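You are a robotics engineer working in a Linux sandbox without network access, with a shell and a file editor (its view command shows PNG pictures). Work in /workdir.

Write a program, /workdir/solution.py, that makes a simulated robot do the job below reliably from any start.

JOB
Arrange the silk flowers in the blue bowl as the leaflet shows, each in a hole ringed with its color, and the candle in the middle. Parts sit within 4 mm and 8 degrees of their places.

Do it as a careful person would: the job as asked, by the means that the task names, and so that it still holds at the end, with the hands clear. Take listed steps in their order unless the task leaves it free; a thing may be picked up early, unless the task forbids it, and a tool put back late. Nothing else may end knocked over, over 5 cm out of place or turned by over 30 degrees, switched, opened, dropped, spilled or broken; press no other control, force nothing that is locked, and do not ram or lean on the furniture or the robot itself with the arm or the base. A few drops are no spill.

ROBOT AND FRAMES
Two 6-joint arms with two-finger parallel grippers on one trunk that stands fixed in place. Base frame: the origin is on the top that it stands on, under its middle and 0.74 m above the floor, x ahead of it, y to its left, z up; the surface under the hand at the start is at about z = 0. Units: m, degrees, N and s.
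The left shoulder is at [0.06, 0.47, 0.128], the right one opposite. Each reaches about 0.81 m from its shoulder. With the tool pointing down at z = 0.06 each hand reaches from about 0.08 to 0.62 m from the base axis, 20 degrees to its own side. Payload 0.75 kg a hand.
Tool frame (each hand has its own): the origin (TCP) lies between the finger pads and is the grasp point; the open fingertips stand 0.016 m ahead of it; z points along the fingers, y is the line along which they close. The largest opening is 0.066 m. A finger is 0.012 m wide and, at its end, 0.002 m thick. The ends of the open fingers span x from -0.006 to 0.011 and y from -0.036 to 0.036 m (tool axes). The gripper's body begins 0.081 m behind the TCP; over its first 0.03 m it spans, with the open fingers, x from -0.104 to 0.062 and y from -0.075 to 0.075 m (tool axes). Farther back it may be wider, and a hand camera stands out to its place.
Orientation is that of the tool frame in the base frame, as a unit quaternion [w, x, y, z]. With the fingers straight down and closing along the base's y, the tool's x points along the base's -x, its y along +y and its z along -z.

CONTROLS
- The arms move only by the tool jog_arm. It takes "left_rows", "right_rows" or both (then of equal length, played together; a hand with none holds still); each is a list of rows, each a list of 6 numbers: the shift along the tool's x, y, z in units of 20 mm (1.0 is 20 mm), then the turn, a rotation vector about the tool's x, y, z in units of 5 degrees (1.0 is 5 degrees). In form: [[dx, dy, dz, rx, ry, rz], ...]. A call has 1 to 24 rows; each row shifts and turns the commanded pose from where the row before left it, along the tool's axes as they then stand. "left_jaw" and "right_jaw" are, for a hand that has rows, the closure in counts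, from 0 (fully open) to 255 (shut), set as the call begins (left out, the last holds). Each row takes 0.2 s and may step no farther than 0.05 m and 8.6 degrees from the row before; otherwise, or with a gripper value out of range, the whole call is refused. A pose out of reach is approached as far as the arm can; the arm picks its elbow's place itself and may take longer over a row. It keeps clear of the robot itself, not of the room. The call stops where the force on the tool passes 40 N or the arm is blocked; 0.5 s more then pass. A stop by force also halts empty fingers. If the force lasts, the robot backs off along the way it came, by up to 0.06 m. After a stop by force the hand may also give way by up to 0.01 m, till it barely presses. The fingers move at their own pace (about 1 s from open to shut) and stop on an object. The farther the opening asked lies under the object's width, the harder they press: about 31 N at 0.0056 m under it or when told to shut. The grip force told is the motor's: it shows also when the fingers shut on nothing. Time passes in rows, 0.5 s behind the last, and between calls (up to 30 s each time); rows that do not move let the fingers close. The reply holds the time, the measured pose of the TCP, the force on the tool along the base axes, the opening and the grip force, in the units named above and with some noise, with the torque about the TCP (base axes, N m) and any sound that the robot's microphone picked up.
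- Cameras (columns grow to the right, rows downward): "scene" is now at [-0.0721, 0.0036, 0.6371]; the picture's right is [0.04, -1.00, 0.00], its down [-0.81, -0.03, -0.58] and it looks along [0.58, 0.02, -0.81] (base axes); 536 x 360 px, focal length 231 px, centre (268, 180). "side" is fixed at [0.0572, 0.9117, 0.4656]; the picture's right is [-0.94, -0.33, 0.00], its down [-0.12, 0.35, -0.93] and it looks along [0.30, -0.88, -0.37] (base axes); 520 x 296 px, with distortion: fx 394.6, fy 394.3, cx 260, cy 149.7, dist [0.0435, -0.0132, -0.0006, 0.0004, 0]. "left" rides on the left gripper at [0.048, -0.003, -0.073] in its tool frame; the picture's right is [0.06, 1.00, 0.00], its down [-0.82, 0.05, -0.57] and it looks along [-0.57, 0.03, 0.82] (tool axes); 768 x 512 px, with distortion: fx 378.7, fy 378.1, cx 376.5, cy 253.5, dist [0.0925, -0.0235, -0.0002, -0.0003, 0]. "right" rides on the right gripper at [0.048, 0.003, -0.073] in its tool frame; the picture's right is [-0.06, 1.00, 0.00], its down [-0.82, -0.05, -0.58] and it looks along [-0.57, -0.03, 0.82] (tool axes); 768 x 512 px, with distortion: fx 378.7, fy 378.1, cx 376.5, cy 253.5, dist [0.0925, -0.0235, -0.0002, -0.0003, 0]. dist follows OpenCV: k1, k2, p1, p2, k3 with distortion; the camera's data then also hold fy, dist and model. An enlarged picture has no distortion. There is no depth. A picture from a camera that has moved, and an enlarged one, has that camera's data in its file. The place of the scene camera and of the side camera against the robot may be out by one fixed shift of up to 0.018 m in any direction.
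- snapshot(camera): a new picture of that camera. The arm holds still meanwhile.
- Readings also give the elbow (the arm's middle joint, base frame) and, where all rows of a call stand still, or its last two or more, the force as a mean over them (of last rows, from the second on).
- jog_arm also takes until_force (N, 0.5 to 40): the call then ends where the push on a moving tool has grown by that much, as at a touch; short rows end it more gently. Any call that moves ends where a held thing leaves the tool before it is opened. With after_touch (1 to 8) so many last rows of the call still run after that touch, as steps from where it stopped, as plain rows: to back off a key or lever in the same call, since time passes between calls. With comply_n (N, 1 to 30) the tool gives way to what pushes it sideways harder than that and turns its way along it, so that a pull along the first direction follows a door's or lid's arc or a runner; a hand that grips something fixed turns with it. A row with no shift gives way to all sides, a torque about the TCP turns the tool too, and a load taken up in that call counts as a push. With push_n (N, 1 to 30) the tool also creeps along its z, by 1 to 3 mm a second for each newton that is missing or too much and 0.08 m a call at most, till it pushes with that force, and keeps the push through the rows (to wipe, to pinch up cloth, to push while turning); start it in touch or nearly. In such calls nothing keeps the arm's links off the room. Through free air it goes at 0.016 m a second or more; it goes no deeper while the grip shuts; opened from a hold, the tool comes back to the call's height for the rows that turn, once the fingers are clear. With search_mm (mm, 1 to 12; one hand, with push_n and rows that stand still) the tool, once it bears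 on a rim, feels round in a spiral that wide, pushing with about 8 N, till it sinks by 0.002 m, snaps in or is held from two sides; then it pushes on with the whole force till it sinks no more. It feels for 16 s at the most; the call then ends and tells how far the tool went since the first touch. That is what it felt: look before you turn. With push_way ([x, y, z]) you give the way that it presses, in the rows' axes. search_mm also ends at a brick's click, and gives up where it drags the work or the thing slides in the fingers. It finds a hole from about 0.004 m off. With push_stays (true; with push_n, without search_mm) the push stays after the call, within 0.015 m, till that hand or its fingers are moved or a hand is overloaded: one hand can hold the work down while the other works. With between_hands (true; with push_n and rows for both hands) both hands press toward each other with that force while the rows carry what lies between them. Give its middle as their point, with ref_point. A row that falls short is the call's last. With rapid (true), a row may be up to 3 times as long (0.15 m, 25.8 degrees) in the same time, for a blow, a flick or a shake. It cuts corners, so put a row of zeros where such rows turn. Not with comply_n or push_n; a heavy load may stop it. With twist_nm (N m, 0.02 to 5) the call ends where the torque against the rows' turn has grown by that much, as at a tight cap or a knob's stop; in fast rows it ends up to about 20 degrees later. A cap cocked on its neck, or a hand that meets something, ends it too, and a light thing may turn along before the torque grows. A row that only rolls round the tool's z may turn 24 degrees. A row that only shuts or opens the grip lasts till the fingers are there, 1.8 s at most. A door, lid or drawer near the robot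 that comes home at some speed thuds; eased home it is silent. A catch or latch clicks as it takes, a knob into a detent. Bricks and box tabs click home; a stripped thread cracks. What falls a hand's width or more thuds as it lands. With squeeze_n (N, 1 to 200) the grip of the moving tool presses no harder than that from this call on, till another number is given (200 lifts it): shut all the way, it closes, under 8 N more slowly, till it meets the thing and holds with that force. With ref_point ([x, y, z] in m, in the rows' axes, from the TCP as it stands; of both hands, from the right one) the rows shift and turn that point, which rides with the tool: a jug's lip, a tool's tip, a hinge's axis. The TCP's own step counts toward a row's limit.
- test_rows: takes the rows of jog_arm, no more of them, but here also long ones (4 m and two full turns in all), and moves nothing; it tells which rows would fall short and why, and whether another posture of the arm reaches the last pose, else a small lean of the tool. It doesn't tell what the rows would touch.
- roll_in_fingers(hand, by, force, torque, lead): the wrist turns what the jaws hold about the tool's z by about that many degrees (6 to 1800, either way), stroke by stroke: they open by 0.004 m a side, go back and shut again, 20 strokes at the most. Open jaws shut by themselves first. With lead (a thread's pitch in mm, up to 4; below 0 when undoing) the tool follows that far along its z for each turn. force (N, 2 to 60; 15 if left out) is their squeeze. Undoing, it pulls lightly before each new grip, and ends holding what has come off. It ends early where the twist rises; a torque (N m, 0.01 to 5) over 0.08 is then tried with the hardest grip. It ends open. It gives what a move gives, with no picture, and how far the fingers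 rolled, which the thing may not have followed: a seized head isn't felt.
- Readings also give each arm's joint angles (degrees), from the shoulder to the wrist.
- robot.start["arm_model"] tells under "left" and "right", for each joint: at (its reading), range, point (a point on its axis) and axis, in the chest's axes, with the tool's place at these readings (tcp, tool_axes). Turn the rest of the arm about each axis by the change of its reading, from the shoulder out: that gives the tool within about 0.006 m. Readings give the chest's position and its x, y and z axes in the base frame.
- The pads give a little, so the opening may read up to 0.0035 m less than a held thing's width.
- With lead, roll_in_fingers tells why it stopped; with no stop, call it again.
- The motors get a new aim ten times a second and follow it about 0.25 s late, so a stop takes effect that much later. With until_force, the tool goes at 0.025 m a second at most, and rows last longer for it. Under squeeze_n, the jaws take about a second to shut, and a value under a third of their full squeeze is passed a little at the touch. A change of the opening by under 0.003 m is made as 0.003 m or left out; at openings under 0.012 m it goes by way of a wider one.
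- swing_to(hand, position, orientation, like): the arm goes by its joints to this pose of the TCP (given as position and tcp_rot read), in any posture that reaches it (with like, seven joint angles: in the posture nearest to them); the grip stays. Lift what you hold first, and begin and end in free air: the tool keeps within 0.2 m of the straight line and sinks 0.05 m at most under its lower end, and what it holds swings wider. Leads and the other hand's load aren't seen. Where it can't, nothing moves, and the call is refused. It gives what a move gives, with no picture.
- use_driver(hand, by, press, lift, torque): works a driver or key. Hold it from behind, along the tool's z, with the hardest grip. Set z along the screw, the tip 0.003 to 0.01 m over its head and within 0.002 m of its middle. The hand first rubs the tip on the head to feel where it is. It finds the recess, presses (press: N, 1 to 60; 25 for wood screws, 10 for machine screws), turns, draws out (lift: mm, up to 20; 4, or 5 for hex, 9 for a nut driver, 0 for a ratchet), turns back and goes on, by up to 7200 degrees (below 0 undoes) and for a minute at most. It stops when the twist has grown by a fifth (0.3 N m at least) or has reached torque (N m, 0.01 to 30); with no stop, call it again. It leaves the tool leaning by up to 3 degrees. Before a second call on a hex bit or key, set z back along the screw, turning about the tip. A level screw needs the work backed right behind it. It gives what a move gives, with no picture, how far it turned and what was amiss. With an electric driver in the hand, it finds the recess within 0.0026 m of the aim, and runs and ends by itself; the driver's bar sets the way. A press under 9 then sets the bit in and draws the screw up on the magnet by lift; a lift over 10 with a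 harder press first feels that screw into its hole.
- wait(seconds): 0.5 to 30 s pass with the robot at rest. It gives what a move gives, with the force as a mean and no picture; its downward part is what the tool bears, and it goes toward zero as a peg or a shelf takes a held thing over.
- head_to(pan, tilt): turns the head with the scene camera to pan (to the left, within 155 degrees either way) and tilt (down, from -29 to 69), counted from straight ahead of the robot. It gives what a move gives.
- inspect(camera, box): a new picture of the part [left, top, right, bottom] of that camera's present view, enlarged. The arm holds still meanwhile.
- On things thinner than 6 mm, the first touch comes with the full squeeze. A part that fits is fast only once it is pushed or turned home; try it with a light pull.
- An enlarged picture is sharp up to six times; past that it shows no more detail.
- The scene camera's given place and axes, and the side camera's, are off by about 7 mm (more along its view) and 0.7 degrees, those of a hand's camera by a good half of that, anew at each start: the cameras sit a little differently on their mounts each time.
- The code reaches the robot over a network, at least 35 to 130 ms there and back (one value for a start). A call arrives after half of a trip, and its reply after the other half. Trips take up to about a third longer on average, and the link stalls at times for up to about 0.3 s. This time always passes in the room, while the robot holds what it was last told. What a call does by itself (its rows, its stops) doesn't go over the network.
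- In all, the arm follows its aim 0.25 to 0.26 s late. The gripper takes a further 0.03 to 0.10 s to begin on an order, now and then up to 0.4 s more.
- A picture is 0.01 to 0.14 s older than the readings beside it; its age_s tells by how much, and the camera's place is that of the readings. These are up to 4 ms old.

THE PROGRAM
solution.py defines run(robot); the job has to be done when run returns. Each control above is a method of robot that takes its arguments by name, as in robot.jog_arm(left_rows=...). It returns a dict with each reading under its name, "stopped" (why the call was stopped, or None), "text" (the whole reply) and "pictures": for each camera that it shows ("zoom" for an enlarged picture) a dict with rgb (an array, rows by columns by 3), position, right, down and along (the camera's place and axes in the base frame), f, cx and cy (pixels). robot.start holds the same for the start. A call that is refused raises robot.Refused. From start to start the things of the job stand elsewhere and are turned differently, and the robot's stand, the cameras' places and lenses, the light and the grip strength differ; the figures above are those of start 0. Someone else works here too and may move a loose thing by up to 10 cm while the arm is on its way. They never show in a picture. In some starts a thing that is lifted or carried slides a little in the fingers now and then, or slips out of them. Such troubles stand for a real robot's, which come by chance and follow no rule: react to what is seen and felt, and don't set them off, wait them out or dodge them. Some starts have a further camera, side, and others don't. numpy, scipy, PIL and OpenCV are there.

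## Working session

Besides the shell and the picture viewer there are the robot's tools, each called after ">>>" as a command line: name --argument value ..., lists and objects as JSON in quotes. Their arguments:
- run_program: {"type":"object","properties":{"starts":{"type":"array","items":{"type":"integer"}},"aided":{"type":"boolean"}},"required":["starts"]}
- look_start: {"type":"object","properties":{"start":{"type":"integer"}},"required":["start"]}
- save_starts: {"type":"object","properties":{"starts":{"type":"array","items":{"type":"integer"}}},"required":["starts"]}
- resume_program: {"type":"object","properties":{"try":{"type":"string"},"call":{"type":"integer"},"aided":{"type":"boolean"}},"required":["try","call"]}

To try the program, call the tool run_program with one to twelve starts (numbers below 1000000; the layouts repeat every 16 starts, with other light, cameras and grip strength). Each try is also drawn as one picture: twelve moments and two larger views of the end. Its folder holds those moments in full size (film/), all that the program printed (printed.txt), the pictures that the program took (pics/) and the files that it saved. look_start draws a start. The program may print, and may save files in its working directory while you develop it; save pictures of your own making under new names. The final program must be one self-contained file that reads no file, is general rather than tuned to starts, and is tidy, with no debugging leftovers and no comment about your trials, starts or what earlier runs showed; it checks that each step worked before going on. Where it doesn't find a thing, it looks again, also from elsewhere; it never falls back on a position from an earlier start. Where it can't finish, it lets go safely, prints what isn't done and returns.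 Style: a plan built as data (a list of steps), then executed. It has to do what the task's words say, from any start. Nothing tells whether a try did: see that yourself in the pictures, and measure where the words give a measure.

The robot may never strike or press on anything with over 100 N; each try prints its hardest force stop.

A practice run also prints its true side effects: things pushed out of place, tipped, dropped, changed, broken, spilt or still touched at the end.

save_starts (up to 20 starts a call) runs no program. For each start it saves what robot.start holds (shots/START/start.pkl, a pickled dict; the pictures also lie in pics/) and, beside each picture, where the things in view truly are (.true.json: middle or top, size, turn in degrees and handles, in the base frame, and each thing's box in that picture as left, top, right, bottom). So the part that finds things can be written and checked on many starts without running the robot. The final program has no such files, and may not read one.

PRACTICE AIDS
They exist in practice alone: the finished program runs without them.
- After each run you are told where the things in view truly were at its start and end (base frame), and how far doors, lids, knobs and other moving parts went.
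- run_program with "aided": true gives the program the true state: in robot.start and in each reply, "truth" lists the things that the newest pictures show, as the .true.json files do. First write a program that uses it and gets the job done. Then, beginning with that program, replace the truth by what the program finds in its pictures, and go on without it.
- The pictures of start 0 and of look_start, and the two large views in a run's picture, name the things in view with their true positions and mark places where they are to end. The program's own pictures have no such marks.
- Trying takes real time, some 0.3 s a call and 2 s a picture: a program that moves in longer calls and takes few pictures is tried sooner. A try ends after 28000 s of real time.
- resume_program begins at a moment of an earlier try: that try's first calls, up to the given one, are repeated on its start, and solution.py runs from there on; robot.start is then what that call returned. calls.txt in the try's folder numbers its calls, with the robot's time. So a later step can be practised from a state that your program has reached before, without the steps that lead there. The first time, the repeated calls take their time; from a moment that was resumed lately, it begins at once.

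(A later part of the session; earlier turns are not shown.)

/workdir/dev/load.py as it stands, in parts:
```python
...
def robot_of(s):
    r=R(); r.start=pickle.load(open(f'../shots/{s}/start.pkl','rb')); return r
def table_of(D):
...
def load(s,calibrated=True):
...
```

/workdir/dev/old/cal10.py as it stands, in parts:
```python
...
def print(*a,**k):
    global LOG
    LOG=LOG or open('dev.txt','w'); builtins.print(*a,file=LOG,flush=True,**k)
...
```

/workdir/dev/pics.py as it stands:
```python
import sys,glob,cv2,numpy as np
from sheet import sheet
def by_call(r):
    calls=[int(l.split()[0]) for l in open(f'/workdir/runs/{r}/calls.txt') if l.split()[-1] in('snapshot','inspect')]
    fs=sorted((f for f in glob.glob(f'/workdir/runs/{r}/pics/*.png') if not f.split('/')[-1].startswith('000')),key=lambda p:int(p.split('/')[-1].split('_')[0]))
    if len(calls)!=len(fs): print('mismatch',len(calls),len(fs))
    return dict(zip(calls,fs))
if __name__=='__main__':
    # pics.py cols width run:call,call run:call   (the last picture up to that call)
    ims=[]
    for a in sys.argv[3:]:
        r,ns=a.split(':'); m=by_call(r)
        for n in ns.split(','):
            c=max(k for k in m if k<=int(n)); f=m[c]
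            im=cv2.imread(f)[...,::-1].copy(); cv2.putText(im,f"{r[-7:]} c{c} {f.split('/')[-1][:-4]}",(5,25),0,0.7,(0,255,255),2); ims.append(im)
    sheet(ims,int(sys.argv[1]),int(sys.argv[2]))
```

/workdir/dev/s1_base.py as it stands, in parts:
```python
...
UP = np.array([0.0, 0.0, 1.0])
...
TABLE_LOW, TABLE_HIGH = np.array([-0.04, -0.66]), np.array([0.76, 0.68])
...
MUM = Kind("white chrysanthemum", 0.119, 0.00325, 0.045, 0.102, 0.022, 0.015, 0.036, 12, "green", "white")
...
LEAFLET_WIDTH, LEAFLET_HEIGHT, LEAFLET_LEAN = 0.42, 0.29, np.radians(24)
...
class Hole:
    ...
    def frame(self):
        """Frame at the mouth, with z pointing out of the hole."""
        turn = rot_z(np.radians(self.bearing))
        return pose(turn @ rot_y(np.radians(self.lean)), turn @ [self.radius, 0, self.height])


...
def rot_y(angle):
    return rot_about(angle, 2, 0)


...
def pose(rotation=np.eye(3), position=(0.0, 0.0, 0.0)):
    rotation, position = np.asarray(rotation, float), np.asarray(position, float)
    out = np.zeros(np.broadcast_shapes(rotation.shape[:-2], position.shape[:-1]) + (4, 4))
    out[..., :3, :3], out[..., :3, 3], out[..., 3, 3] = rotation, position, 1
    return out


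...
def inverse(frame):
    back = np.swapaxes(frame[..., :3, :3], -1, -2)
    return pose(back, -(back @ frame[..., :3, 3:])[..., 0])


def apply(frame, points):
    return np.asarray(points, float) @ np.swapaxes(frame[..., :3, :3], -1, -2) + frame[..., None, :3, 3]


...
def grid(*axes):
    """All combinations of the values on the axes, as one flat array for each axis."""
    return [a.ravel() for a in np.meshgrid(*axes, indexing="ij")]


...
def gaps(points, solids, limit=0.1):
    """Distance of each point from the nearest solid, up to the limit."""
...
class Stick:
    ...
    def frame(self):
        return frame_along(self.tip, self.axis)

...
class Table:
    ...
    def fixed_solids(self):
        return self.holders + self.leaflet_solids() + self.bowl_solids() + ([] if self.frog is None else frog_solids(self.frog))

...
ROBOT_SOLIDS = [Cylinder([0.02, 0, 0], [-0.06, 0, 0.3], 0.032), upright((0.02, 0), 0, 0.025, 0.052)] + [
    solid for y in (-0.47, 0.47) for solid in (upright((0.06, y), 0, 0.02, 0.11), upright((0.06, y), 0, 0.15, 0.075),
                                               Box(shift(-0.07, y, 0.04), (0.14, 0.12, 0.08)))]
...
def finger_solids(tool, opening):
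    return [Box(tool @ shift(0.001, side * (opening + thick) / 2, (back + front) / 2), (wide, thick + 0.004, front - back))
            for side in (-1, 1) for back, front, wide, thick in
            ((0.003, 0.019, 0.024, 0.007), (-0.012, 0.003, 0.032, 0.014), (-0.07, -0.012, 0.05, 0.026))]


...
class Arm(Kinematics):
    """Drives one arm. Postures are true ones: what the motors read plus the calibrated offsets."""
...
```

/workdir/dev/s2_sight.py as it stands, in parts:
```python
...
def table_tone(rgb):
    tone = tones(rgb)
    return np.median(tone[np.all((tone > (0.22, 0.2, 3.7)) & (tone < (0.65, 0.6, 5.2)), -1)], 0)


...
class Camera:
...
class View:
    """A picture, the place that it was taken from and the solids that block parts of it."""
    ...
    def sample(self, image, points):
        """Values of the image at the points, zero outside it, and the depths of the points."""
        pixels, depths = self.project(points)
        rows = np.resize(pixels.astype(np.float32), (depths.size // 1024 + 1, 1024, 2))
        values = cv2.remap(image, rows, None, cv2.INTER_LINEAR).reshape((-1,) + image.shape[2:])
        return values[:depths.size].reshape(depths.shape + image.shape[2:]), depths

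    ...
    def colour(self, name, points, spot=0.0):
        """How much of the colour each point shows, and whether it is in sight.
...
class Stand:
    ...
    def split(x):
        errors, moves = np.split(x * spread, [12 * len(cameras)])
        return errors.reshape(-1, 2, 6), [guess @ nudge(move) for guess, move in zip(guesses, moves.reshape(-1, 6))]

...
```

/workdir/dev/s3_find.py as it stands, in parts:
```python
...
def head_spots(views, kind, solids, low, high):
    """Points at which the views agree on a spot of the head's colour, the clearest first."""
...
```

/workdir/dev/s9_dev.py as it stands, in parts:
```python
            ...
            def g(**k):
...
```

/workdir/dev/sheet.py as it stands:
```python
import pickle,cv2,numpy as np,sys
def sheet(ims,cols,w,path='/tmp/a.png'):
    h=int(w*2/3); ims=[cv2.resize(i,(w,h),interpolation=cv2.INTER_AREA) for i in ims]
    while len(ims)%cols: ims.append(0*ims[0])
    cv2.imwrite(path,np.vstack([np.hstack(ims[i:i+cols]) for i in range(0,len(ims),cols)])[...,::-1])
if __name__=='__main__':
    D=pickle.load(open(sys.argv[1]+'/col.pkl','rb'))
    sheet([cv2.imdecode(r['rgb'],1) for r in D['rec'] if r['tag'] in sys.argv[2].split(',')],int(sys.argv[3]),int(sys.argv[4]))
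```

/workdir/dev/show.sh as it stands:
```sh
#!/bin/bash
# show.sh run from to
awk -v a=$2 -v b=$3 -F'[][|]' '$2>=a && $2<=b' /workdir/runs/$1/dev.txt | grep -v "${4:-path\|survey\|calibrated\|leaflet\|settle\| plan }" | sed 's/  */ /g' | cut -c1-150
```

View /tmp/a.png

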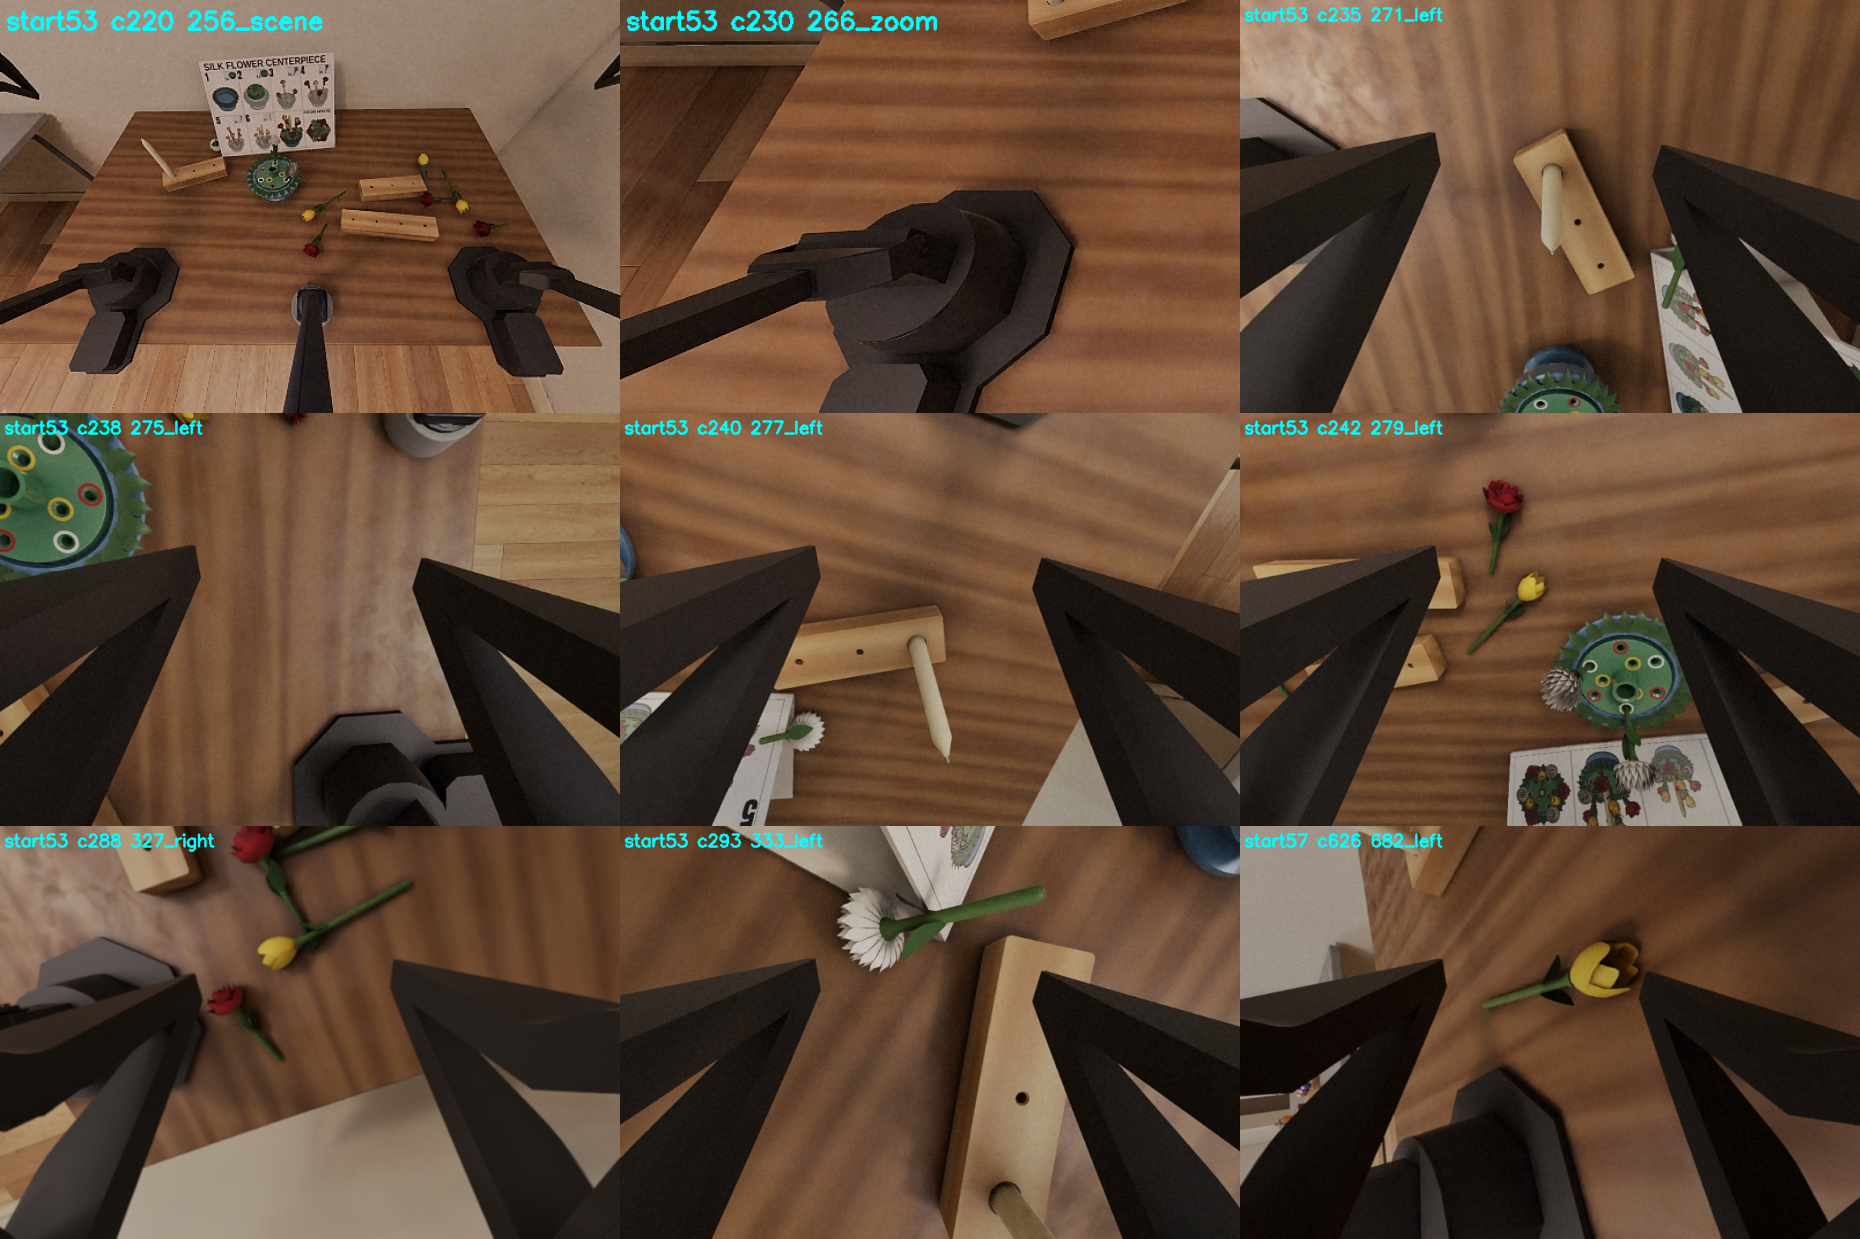

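```bash
cd /workdir/dev; cat tbowl.py | head -40; cat load.py; grep "calibrated\|leaflet" ../runs/021_start53/dev.txt | cut -c1-60,330-520
```

```text
from load import *
import glob
np.set_printoptions(precision=2)
def view_of(run,n,cam):
    f=glob.glob(f'../runs/{run}/pics/{n:03d}_*.png')[0]
    j=json.load(open(f[:-4]+'.json')); j['rgb']=cv2.imread(f)[...,::-1].copy(); return View(cam,j,[])
def head_cam(run):
    f=sorted(glob.glob(f'../runs/{run}/pics/*_scene.png'))[0]
    j=json.load(open(f[:-4]+'.json')); j['rgb']=cv2.imread(f)[...,::-1].copy()
    r=R(); r.start=dict(pictures=dict(scene=j)); return Camera(r,'scene'),View(Camera(r,'scene'),j,[])
if __name__=='__main__':
  for run,n in (('017_start32',85),('017_start34',90),('017_start37',85),('017_start44',86),('017_start45',109),('017_start46',88)):
    fs=[int(p.split('/')[-1][:3]) for p in glob.glob(f'../runs/{run}/pics/*_zoom.png')]; n=min(fs,key=lambda k:abs(k-n))
    cam,ov=head_cam(run)
    ovs=sorted(p for p in glob.glob(f'../runs/{run}/pics/*_scene.png') if int(p.split('/')[-1][:3])<n)
    ov=view_of(run,int(ovs[-1].split('/')[-1][:3]),cam)
    b,fit=BOWL_OUTLINE.search(ov,[0],ROBOT_SOLIDS)
    v=view_of(run,n,cam); v.blockers=frog_solids(b@shift(z=0.162))
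    out=[]
    for d in (0,0.01,0.02,0.04):
        b2,f2=BOWL_OUTLINE.refine([v],b@shift(0,d)); out.append((((b2-b@shift(0,d))[:2,3]*1000).round(0),round(f2,2),round(float(np.divide(*BOWL_OUTLINE.evidence([v],b@shift(0,d),0.007))),2)))
    print(run,n,round(fit,2),out)
import os,pickle,time,json,sys; sys.path.insert(0,'/workdir/dev'); os.chdir('/workdir/dev')
PARTS=['s1_base.py','s2_sight.py','s3_find.py','s4_cell.py','s5_plan.py','s6_job.py']
exec(compile(''.join(open(p).read() for p in PARTS),'parts','exec'))
np.set_printoptions(precision=1,suppress=True,linewidth=190)
VERBOSE=False
def log(*a):
    if VERBOSE: print(*a)
def log_sticks(*a): pass
from sheet import sheet
class R: pass
def robot_of(s):
    r=R(); r.start=pickle.load(open(f'../shots/{s}/start.pkl','rb')); return r
def table_of(D):
    tb=Table()
    for t in D['truth']:
        p=np.array(t['centre']); n=t['name']
        if 'bowl' in n: tb.bowl=p[:2]
        elif 'frog' in n: tb.frog=pose(rot_z(np.radians(t['yaw'])),[*p[:2],0.03])
        elif 'holder' in n: tb.holders.append(Box(pose(rot_z(np.radians(t['yaw'])),p),t['size']))
        elif 'leaflet' in n: tb.leaflet=pose(rot_z(np.radians(t['yaw']+90)),[*p[:2],0])@shift(-0.0965)
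    return tb
def load(s,calibrated=True):
    D=pickle.load(open(f'../data/col{s}.pkl','rb')); r=robot_of(s)
    arms=[Arm(r,n) for n in ('left','right')]; cams={a.name:Camera(r,a.name,a) for a in arms}; cams['scene']=Camera(r,'scene')
    if calibrated:
        for a,o in zip(arms,D['offset']): a.offset=o
        for n,c in cams.items(): c.error=D['error'][n]
    V=[]
    for x in D['rec']:
        g=x['given']; v=View(cams[x['cam']],dict(rgb=cv2.imdecode(x['rgb'],1),right=g[:3,0],down=g[:3,1],along=g[:3,2],position=g[:3,3],f=x['focal'][0],fy=x['focal'][1],cx=x['centre'][0]+.5,cy=x['centre'][1]+.5,dist=x['bend']),[]); v.tag=x['tag']
        v.blockers=list(ROBOT_SOLIDS)
        for a,q,o in zip(arms,x['q'],x['opening']): v.blockers+=finger_solids(a.forward(q+a.offset),o) if a.name==x['cam'] else a.solids(q+a.offset,o)
        V.append(v)
    return D,V,table_of(D),cams
[9|10|12s]   leaflet [0.5598 0.1136] 0.9296705783941807 hold
[46|54|89s]   calibrated [('s', 8, np.float64(0.07)), ('l', ), ('r', 7, np.float64(0.1)), ('r', 6, np.float64(0.12))] [0.1488 0.2749 0.0294] [[-0.8, -0.2, 0.3, 2.5, -0.3, 1.8], [0.3, 0.1, 0.5, -1.8, 0.4, -0.1]]
[50|60|90s]   leaflet [0.5502 0.1201] 0.9228260333721454 hol
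[113|131|211s]   calibrated [('s', 8, np.float64(0.06)), ('l.09))] [0.3766 0.115  0.0741] [[-0.5, 0.0, 0.3, 2.5, -0.4, 1.8], [0.4, 0.2, 0.4, -1.9, 0.4, 0.3]]
[117|137|212s]   leaflet [0.543  0.1186] 0.9317438174516727 
[221|254|394s]   leaflet [0.543 0.118] 0.9146372477213541 ho
[257|298|454s]   leaflet [0.5431 0.1187] 0.8941757006522937 
[598|674|1074s]   leaflet [0.5434 0.1154] 0.6960619412935697
```

```bash
cd /workdir/dev; ls ../shots | tr '\n' ' '; grep "leaflet" ../runs/021_start53/dev.txt | sed -n 4p; cat > t53.py <<'EOF'
from load import *
from pics import by_call
run='021_start53'; m=by_call(run)
r=robot_of(5); arms={n:Arm(r,n) for n in('left','right')}; cams={n:Camera(r,n,a) for n,a in arms.items()}; cams['scene']=Camera(r,'scene')
arms['left'].offset=np.radians([-0.5,0,0.3,2.5,-0.4,1.8]); arms['right'].offset=np.radians([0.4,0.2,0.4,-1.9,0.4,0.3])
for n,c in cams.items(): c.table_tone=table_tone(cv2.imread(f'../runs/{run}/pics/000_{n}.png')[...,::-1])
def view(c):
    f=m[c]; j=json.load(open(f[:-4]+'.json')); j['rgb']=cv2.imread(f)[...,::-1].copy(); n=f.split('_')[-1][:-4]; n='scene' if n=='zoom' else n
    v=View(cams[n],j,[])
    if n!='scene': v.blockers=finger_solids(v.frame@inverse(cams[n].mount),0.066)
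    return v
tb=table_of(pickle.load(open('../data/col5.pkl','rb'))); tb.bowl=np.array([0.3766,0.115]); tb.frog=pose(position=(0.3766,0.115,0.077))
head=np.array([0.541,0.34,0.051])+np.array([0.53,0.38,-0.76])*(0.102-0.0595)
print('head',head*1000,'gap',gaps(head[None],tb.fixed_solids())*1000)
for calls in ([c for c in m if 228<=c<=252],[c for c in m if 265<=c<=288]):
    V=[view(c) for c in calls]
    for v in V: v.blockers=v.blockers+tb.fixed_solids()+ROBOT_SOLIDS
    print([(c,float(v.colour('white',head[None],0.009)[0][0].round(2)),float(v.colour('white',head[None])[0][0].round(2))) for c,v in zip(calls,V) if v.colour('white',head[None],0.009)[1][0]])
    sp=head_spots(V,MUM,tb.fixed_solids()+ROBOT_SOLIDS,TABLE_LOW,TABLE_HIGH); print(len(sp),(sp[:12]*1000).round().tolist())
EOF
python t53.py
```

```text
0 1 10 11 12 13 14 15 2 3 4 5 6 7 8 9 [221|254|394s]   leaflet [0.543 0.118] 0.9146372477213541 holders [array([ 0.2221, -0.2226]), array([0.4278, 0.3995]), array([ 0.3568, -0.2589])]
head [563.5 356.2  18.7] gap [19.9]
[(233, 0.1599999964237213, 1.0), (240, 0.3100000023841858, 0.3199999928474426)]
12 [[569.0, -72.0, 22.0], [548.0, 96.0, 22.0], [702.0, -79.0, 22.0], [604.0, -86.0, 22.0], [513.0, 89.0, 58.0], [-33.0, 26.0, 22.0], [450.0, 47.0, 34.0], [562.0, 362.0, 22.0], [471.0, 145.0, 94.0], [2.0, -660.0, 34.0], [450.0, 488.0, 22.0], [646.0, -93.0, 22.0]]
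[(270, 0.17000000178813934, 1.0), (277, 0.47999998927116394, 1.0)]
13 [[555.0, -65.0, 22.0], [541.0, -79.0, 58.0], [-19.0, 390.0, 106.0], [345.0, 47.0, 154.0], [506.0, 19.0, 82.0], [9.0, -44.0, 58.0], [562.0, 362.0, 22.0], [534.0, -16.0, 58.0], [548.0, -37.0, 46.0], [-33.0, -58.0, 22.0], [450.0, 467.0, 22.0], [9.0, -660.0, 34.0]]
```

```bash
cd /workdir/dev; grep "survey tulip\|close tulip" ../runs/021_start63/dev.txt | sed 's/  */ /g' | cut -c1-150 | sed -n 7,14p;  python pics.py 3 620 021_start63:411,413,416
```

```text
[141|167|247s] survey tulip mid [ 0.444 -0.269 0.014] axis [ 0.99 -0.14 0.07] fit [0.58 0.7 0.92] score 83
[141|167|247s] survey tulip mid [ 0.373 -0.211 0.014] axis [ 0.02 -0.99 0.13] fit [0.69 0.3 0.88] score 78
[141|167|247s] survey tulip mid [ 0.443 -0.11 0.014] axis [ 0.42 -0.9 0.11] fit [0.89 0.69 0.87] score 76
[377|422|689s] close tulip mid [ 0.443 -0.107 0.015] axis [ 0.44 -0.89 0.11] fit [1. 0.99 0.97] score 57 ERR [2.8 1.8 3.5] dtilt -1.3
[413|461|756s] close tulip mid [ 0.442 -0.269 0.015] axis [ 0.98 -0.15 0.13] fit [0.67 0.15 0.96] score 41 ERR [2.9 1.3 4.1] dtilt -2.3
[413|461|756s] close tulip mid [ 0.369 -0.211 0.01 ] axis [ 0.09 -0.99 0.14] fit [ 0.88 -0.06 0.85] score 31 ERR [-1.5 2.5 -1.3] dtilt -2.9
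[484|543|882s] survey tulip mid [ 0.247 -0.157 0.047] axis [0.99 0.11 0.09] fit [0.85 0.79 0.97] score 102
[488|547|893s] close tulip mid [ 0.244 -0.156 0.049] axis [0.99 0.12 0.12] fit [0.99 0.98 0.92] score 50 ERR [2.3 2.6 4.2] dtilt -1.9
```

View /tmp/a.png

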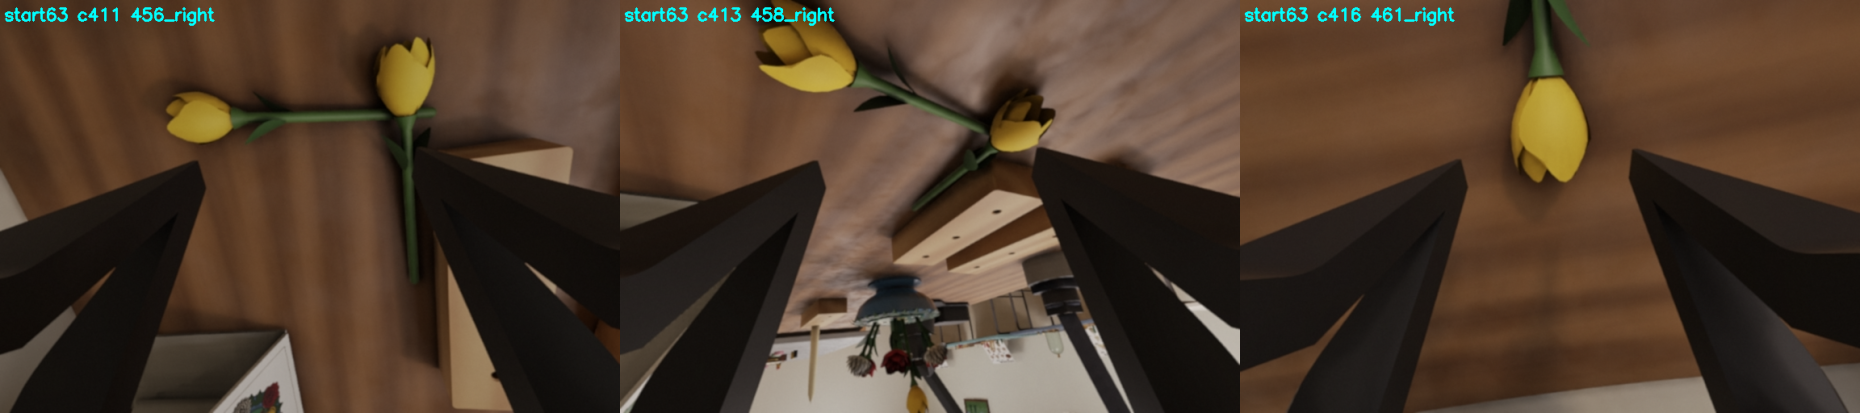

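```bash
cd /workdir/dev; cat > tgrip.py <<'EOF'
import re,glob,sys,numpy as np
np.set_printoptions(precision=1,suppress=True,linewidth=170)
rows=[]
for f in sorted(glob.glob(f'../runs/{sys.argv[1]}_start*/dev.txt')):
    cur=None
    for l in open(f):
        nums=lambda s:[float(x) for x in re.findall(r'-?\d+\.?\d*(?:e-?\d+)?',s)]
        if ' close ' in l: kind=l.split('close ')[1][:5]
        if 'errand' in l: cur=dict(f=f[-10:-8],call=l[1:4],kind=kind,lean=float(l.split('lean ')[1].split()[0]),head=nums(l.split('[')[-1]))
        if 'at grasp' in l and cur: cur['at']=nums(l.split('at grasp')[1])[:3]
        if 'in hand' in l and cur and 'at' in cur:
            cur['grip']=nums(l.split('grip')[1])[:3]; cur['turn']=nums(l.split('turned')[1])[0]; rows.append(cur); cur=None
for k in('chrys','rose ','tulip','candl'):
    R=[r for r in rows if r['kind']==k]; g=np.array([r['grip'] for r in R]); a=np.array([r['at'] for r in R]); lean=np.radians([r['lean'] for r in R])
    along=-g[:,0]*np.sin(lean)-g[:,2]*np.cos(lean); across=g[:,0]*np.cos(lean)-g[:,2]*np.sin(lean)
    print(k,len(R),'grip mean',g.mean(0),'sd',g.std(0),'max',np.abs(g).max(0),'| +at',(g+a).mean(0),(g+a).std(0),'| along',along.mean().round(1),along.std().round(1),'across',across.mean().round(1),across.std().round(1),'turn',np.percentile([r['turn'] for r in R],[50,90,100]))
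for r in rows:
    if np.abs(r['grip']).max()>5.5: print(r)
EOF
python tgrip.py 021
```

```text
chrys 37 grip mean [-0.2  0.   0.6] sd [2.2 0.3 2. ] max [5.7 1.1 5.7] | +at [ 0.1 -0.  -0.6] [2.4 0.8 1.7] | along -0.0 2.3 across -0.3 1.9 turn [1.5 4.4 7.7]
rose  36 grip mean [ 0.6 -0.1  1.3] sd [2.4 0.3 2.6] max [8.6 0.9 7. ] | +at [ 0.6 -0.3 -0.1] [2.9 2.1 2. ] | along -1.1 2.6 across 0.3 2.6 turn [ 1.9  3.9 10.5]
tulip 36 grip mean [-0.4  0.1  0.9] sd [2.2 0.5 2.2] max [5.  1.2 6. ] | +at [-0.5 -0.  -0.5] [2.  1.1 2.1] | along -0.2 2.1 across -0.9 2.3 turn [1.4 2.5 4. ]
candl 10 grip mean [ 0.7 -0.2  1.3] sd [3.2 0.5 2.8] max [7.7 0.8 4.8] | +at [ 0.5 -0.3  1. ] [2.6 1.1 3.2] | along -1.4 2.8 across -0.2 3.3 turn [1.4 3.2 3.4]
{'f': '32', 'call': '332', 'kind': 'rose ', 'lean': -60.0, 'head': [0.2581, -0.0966, 0.0214], 'at': [-3.7, -4.9, -4.1], 'grip': [-3.9, -0.2, 7.0], 'turn': 6.0}
{'f': '51', 'call': '200', 'kind': 'chrys', 'lean': 45.0, 'head': [0.3358, -0.3718, 0.0237], 'at': [0.1, -0.4, -0.7], 'grip': [5.7, -0.1, 1.7], 'turn': 0.5}
{'f': '51', 'call': '489', 'kind': 'tulip', 'lean': 60.0, 'head': [0.4531, -0.1733, 0.0301], 'at': [-0.5, 0.0, -1.0], 'grip': [-3.8, -0.4, 6.0], 'turn': 3.0}
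{'f': '51', 'call': '592', 'kind': 'candl', 'lean': 45.0, 'head': [0.366, 0.5011, 0.1729], 'at': [1.8, 0.2, -0.6], 'grip': [-7.7, -0.8, 3.7], 'turn': 3.2}
{'f': '52', 'call': '266', 'kind': 'rose ', 'lean': -60.0, 'head': [0.5135, -0.2824, 0.0212], 'at': [0.7, 0.5, -0.5], 'grip': [1.6, -0.2, 6.8], 'turn': 4.0}
{'f': '57', 'call': '225', 'kind': 'chrys', 'lean': 30.0, 'head': [0.5042, 0.0768, 0.0239], 'at': [3.2, -1.5, -2.5], 'grip': [4.4, 0.1, 5.7], 'turn': 1.4}
{'f': '63', 'call': '340', 'kind': 'rose ', 'lean': 60.0, 'head': [0.2943, 0.1007, 0.0208], 'at': [3.1, -7.3, -4.5], 'grip': [8.6, 0.1, 5.4], 'turn': 1.3}
```

```bash
cd /workdir/dev; grep -h "review" ../runs/021_start*/dev.txt | sed 's/.*review //; s/white //; s/red //; s/yellow //' | awk '{$2=""; print}' | sort | uniq -c | sort -k2,2 -k1,1nr | grep -v "True, True, True\] True\|False, False, False\] False"; ./show.sh 021_start45 16 48 "survey" | cut -c1-330; grep calibrated ../runs/021_start45/dev.txt | head -1 | sed 's/np.float64//g'
```

```text
      5 candle  [False, False, True] False
      4 candle  [True, False, True] False
      3 candle  [True, False, False] False
      1 candle  [False, False, True] True
      1 candle  [True, False, None] True
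      1 candle  [True, False, True] True
      1 candle  [True, None, True] False
      1 candle  [True, True, True] False
     11 chrysanthemum  [True, None, True] True
      8 chrysanthemum  [True, None, None] True
      7 chrysanthemum  [True, True, None] True
      5 chrysanthemum  [None, None, True] True
      3 chrysanthemum  [None, True, None] True
      3 chrysanthemum  [None, True, True] True
      2 chrysanthemum  [None, None, None] True
      1 chrysanthemum  [False, False, None] False
     12 rose  [True, None, None] True
      8 rose  [None, True, True] True
      6 rose  [True, True, None] True
      5 rose  [True, None, True] True
      4 rose  [None, None, True] True
      2 rose  [None, True, None] True
      2 rose  [True, True, False] True
      1 rose  [None, None, None] True
      1 rose  [True, False, True] True
      1 rose  [True, None, False] True
      5 tulip  [None, True, True] True
      5 tulip  [True, None, True] True
      4 tulip  [None, False, False] False
      4 tulip  [None, None, False] False
      3 tulip  [True, True, None] True
      2 tulip  [False, None, False] False
      2 tulip  [True, None, None] True
      1 tulip  [False, False, None] False
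      1 tulip  [False, None, None] False
      1 tulip  [False, True, False] False
      1 tulip  [None, False, None] False
      1 tulip  [None, True, None] True
[16|24|12s] path left 0.035 1
[18|26|20s] path left 0.035 1
[20|28|25s] path left 0.035 1
[22|30|30s] path left 0.035 1
[24|32|33s] path left 0.035 1
[27|35|41s] path left 0.035 1
[30|38|48s] path left 0.035 1
[31|39|51s] path right 0.035 1
[33|41|55s] path right 0.035 1
[35|43|60s] path right 0.035 1
[38|46|69s] path right 0.035 1
[40|48|72s] path right 0.035 1
[42|50|78s] path right 0.035 1
[45|53|84s] path right 0.035 1
[47|55|91s] calibrated [('s', 8, np.float64(0.04)), ('l', 8, np.float64(0.09)), ('l', 4, np.float64(0.12)), ('l', 8, np.float64(0.08)), ('l', 8, np.fl
[48|57|91s] track 2 [-10.3371 -0.7758 0.0049] -0.046
[48|57|91s] SETBACK Setback('the frog did not stay in sight at one place') 
[48|57|91s] STEP calibrate on the frog 1
[47|55|91s]   calibrated [('s', 8, (0.04)), ('l', 8, (0.09)), ('l', 4, (0.12)), ('l', 8, (0.08)), ('l', 8, (0.06)), ('l', 7, (0.1)), ('l', 5, (0.13)), ('r', 5, (0.1)), ('r', 7, (0.12)), ('r', 7, (0.09))] [0.2366 0.2497 0.0302] [[-0.7, -0.2, -0.0, 2.5, 1.0, 2.0], [0.1, 0.4, -0.5, -0.4, 1.5, -2.6]]
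```

```bash
cd /workdir/dev; ls ../data | head -20 | tr '\n' ' '; cat > tivory.py <<'EOF'
from load import *
np.set_printoptions(precision=2)
for s in range(16):
    if not os.path.exists(f'../data/col{s}.pkl'): continue
    D,V,tb,cams=load(s)
    c=[t for t in D['truth'] if t['name'].endswith('candle') or t['name']=='candle' or ('candle' in t['name'] and 'holder' not in t['name'])][0]
    pts=np.array(c['centre'])+np.outer(np.linspace(-0.04,0.05,10),UP)
    lp=apply(tb.leaflet@pose(rot_y(LEAFLET_LEAN)),np.stack(grid([0],np.linspace(-0.18,0.18,30),np.linspace(0.02,0.25,20)),-1))
    C,L=[],[]
    for v in V:
        T=np.dstack(v.tones)
        iv,seen=v.colour('ivory',pts)
        if (seen&(iv>0.5)).sum()>6: C.append(np.median(v.sample(T,pts)[0][seen],0))
        iv,seen=v.colour('ivory',lp)
        if (seen&(iv>0.5)).sum()>60: L.append(np.median(v.sample(T,lp)[0][seen&(iv>0.5)],0))
    C,L=np.array(C),np.array(L)
    f=lambda A:(len(A),np.percentile(A[:,1]-A[:,0],[0,50,100]),np.percentile(A[:,1],[0,50,100])) if len(A) else None
    print(s,'candle b-a, b',f(C),'leaflet',f(L))
EOF
python tivory.py
```

```text
col0.pkl col1.pkl col10.pkl col11.pkl col12.pkl col13.pkl col14.pkl col15.pkl col2.pkl col3.pkl col4.pkl col5.pkl col6.pkl col7.pkl col8.pkl col9.pkl sticks0.pkl sticks1.pkl sticks10.pkl sticks11.pkl 0 candle b-a, b (9, array([0.08, 0.1 , 0.13]), array([-0.19, -0.15, -0.04])) leaflet (9, array([-0.03, -0.02, -0.02]), array([-0.36, -0.34, -0.34]))
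1 candle b-a, b (7, array([0.05, 0.08, 0.11]), array([-0.23, -0.22, -0.16])) leaflet (10, array([-0.01, -0.01,  0.  ]), array([-0.34, -0.34, -0.32]))
2 candle b-a, b (3, array([0.03, 0.04, 0.06]), array([-0.24, -0.23, -0.2 ])) leaflet (7, array([-0.03, -0.03, -0.03]), array([-0.36, -0.35, -0.33]))
3 candle b-a, b (5, array([0.08, 0.1 , 0.13]), array([-0.21, -0.16, -0.05])) leaflet (7, array([-0.03, -0.02, -0.01]), array([-0.38, -0.36, -0.33]))
4 candle b-a, b (7, array([0.06, 0.07, 0.14]), array([-0.24, -0.23, -0.06])) leaflet (4, array([-0.02, -0.02, -0.01]), array([-0.36, -0.35, -0.34]))
5 candle b-a, b (3, array([0.06, 0.07, 0.09]), array([-0.22, -0.22, -0.19])) leaflet (6, array([-0.02, -0.02,  0.  ]), array([-0.34, -0.33, -0.32]))
6 candle b-a, b (8, array([0.04, 0.06, 0.07]), array([-0.25, -0.24, -0.23])) leaflet (4, array([-0.03, -0.03, -0.01]), array([-0.36, -0.34, -0.33]))
7 candle b-a, b (5, array([0.08, 0.08, 0.14]), array([-0.21, -0.1 , -0.04])) leaflet (6, array([-0.02, -0.02, -0.02]), array([-0.35, -0.33, -0.32]))
8 candle b-a, b (7, array([0.03, 0.04, 0.06]), array([-0.25, -0.24, -0.21])) leaflet (6, array([-0.03, -0.03, -0.02]), array([-0.36, -0.34, -0.33]))
9 candle b-a, b (5, array([0.02, 0.04, 0.06]), array([-0.26, -0.25, -0.24])) leaflet (6, array([-0.04, -0.03, -0.02]), array([-0.36, -0.35, -0.34]))
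10 candle b-a, b (4, array([0.07, 0.08, 0.12]), array([-0.21, -0.17, -0.11])) leaflet (6, array([-0.06, -0.03, -0.01]), array([-0.38, -0.35, -0.33]))
11 candle b-a, b (4, array([0.04, 0.04, 0.1 ]), array([-0.23, -0.23, -0.15])) leaflet (6, array([-0.03, -0.03, -0.01]), array([-0.35, -0.33, -0.32]))Traceback (most recent call last):
  File "/workdir/dev/tivory.py", line 8, in <module>
    lp=apply(tb.leaflet@pose(rot_y(LEAFLET_LEAN)),np.stack(grid([0],np.linspace(-0.18,0.18,30),np.linspace(0.02,0.25,20)),-1))
             ~~~~~~~~~~^~~~~~~~~~~~~~~~~~~~~~~~~~
ValueError: matmul: Input operand 0 does not have enough dimensions (has 0, gufunc core with signature (n?,k),(k,m?)->(n?,m?) requires 1)
```

```bash
cd /workdir/dev; cat ed.py; cat tsticks.py; cat build.py; cat lint.py | head -30
```

```text
class F:
    def __init__(s,p): s.p='/workdir/dev/'+p; s.t=open(s.p).read()
    def rep(s,a,b):
        assert s.t.count(a)==1,(s.t.count(a),a); s.t=s.t.replace(a,b); s.save(); return s
    def between(s,a,b,new):
        i=s.t.index(a); j=s.t.index(b,i) if b else len(s.t); s.t=s.t[:i]+new+s.t[j:]; s.save(); return s
    def save(s): open(s.p,'w').write(s.t)
exec(open('/workdir/dev/load.py').read())
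np.set_printoptions(precision=2)
def match(D,st):
    c=st.at(st.kind.length/2); t=min([t for t in D['truth'] if st.kind.name.split()[-1] in t['name']],key=lambda t:norm(t['centre']-c))
    return t,(c-t['centre'])*1000,np.degrees(np.arccos(st.axis[2]))-t['tilt']
if __name__=='__main__':
  tags=sys.argv[1].split(','); OUT={}
  for s in map(int,sys.argv[2:]):
    D,V,tb,c=load(s); V=[v for v in V if v.tag in tags]; t0=time.time()
    if tb.leaflet is None: tb.leaflet=LEAFLET_OUTLINE.search(load(s)[1][0],np.arange(-40,41,4),ROBOT_SOLIDS)[0]
    for v in V: v.blockers+=tb.fixed_solids()
    line=f'{s}'; OUT[s]=[]
    for k in KINDS:
        F=find_sticks(V,k,tb,1 if k is CANDLE else 3); line+=f' |{k.name[0]}{len(F)}'; ids=set(); OUT[s]+=[(k.name,f.tip,f.axis) for f in F]
        for st in F:
            t,e,dt=match(D,st); bad=norm(e)>15 or abs(dt)>6 or id(t) in ids; ids.add(id(t))
            line+=f" {norm(e):.0f}" + (f"!!{e.round()} dt{dt:.0f} sc{st.score:.0f} fit{st.fit} at{st.head}" if bad else f"/{st.fit[[0,2]].min():.1f}")
    print(line,f'{time.time()-t0:.0f}s',flush=True)
    pickle.dump(OUT[s],open(f'../data/sticks{s}.pkl','wb'))
import sys
parts=['s1_base.py','s2_sight.py','s3_find.py','s4_cell.py','s5_plan.py','s6_job.py']
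src=''.join(open('/workdir/dev/'+p).read() for p in parts)
if 'final' in sys.argv: src=''.join(l for l in src.splitlines(True) if '#DEV' not in l)
else: src+=open('/workdir/dev/s9_dev.py').read()
compile(src,'solution.py','exec'); open('/workdir/solution.py','w').write(src); print(len(src.splitlines()),'lines')
import ast,builtins,sys
src=open('/workdir/solution.py').read(); t=ast.parse(src)
defined=set(dir(builtins)); used={}
for n in ast.walk(t):
    if isinstance(n,(ast.FunctionDef,ast.ClassDef)): defined.add(n.name)
    elif isinstance(n,ast.arg): defined.add(n.arg)
    elif isinstance(n,ast.alias): defined.add((n.asname or n.name).split('.')[0])
    elif isinstance(n,ast.ExceptHandler) and n.name: defined.add(n.name)
    elif isinstance(n,ast.Name):
        if isinstance(n.ctx,ast.Store): defined.add(n.id)
        else: used[n.id]=n.lineno
print('undefined',{k:v for k,v in used.items() if k not in defined})
attrs={n.attr for n in ast.walk(t) if isinstance(n,ast.Attribute)}
print('unused',[k for k in defined-set(dir(builtins)) if k not in used and k not in attrs])
stores={n.attr for n in ast.walk(t) if isinstance(n,ast.Attribute) and isinstance(n.ctx,ast.Store)}
print('odd attrs',{(n.value.id,n.attr) for n in ast.walk(t) if isinstance(n,ast.Attribute) and isinstance(n.value,ast.Name) and n.value.id in('self','arm','table','job') and n.attr not in defined|stores})
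print('long',[i+1 for i,l in enumerate(src.splitlines()) if len(l)>140 and '#DEV' not in l])
```

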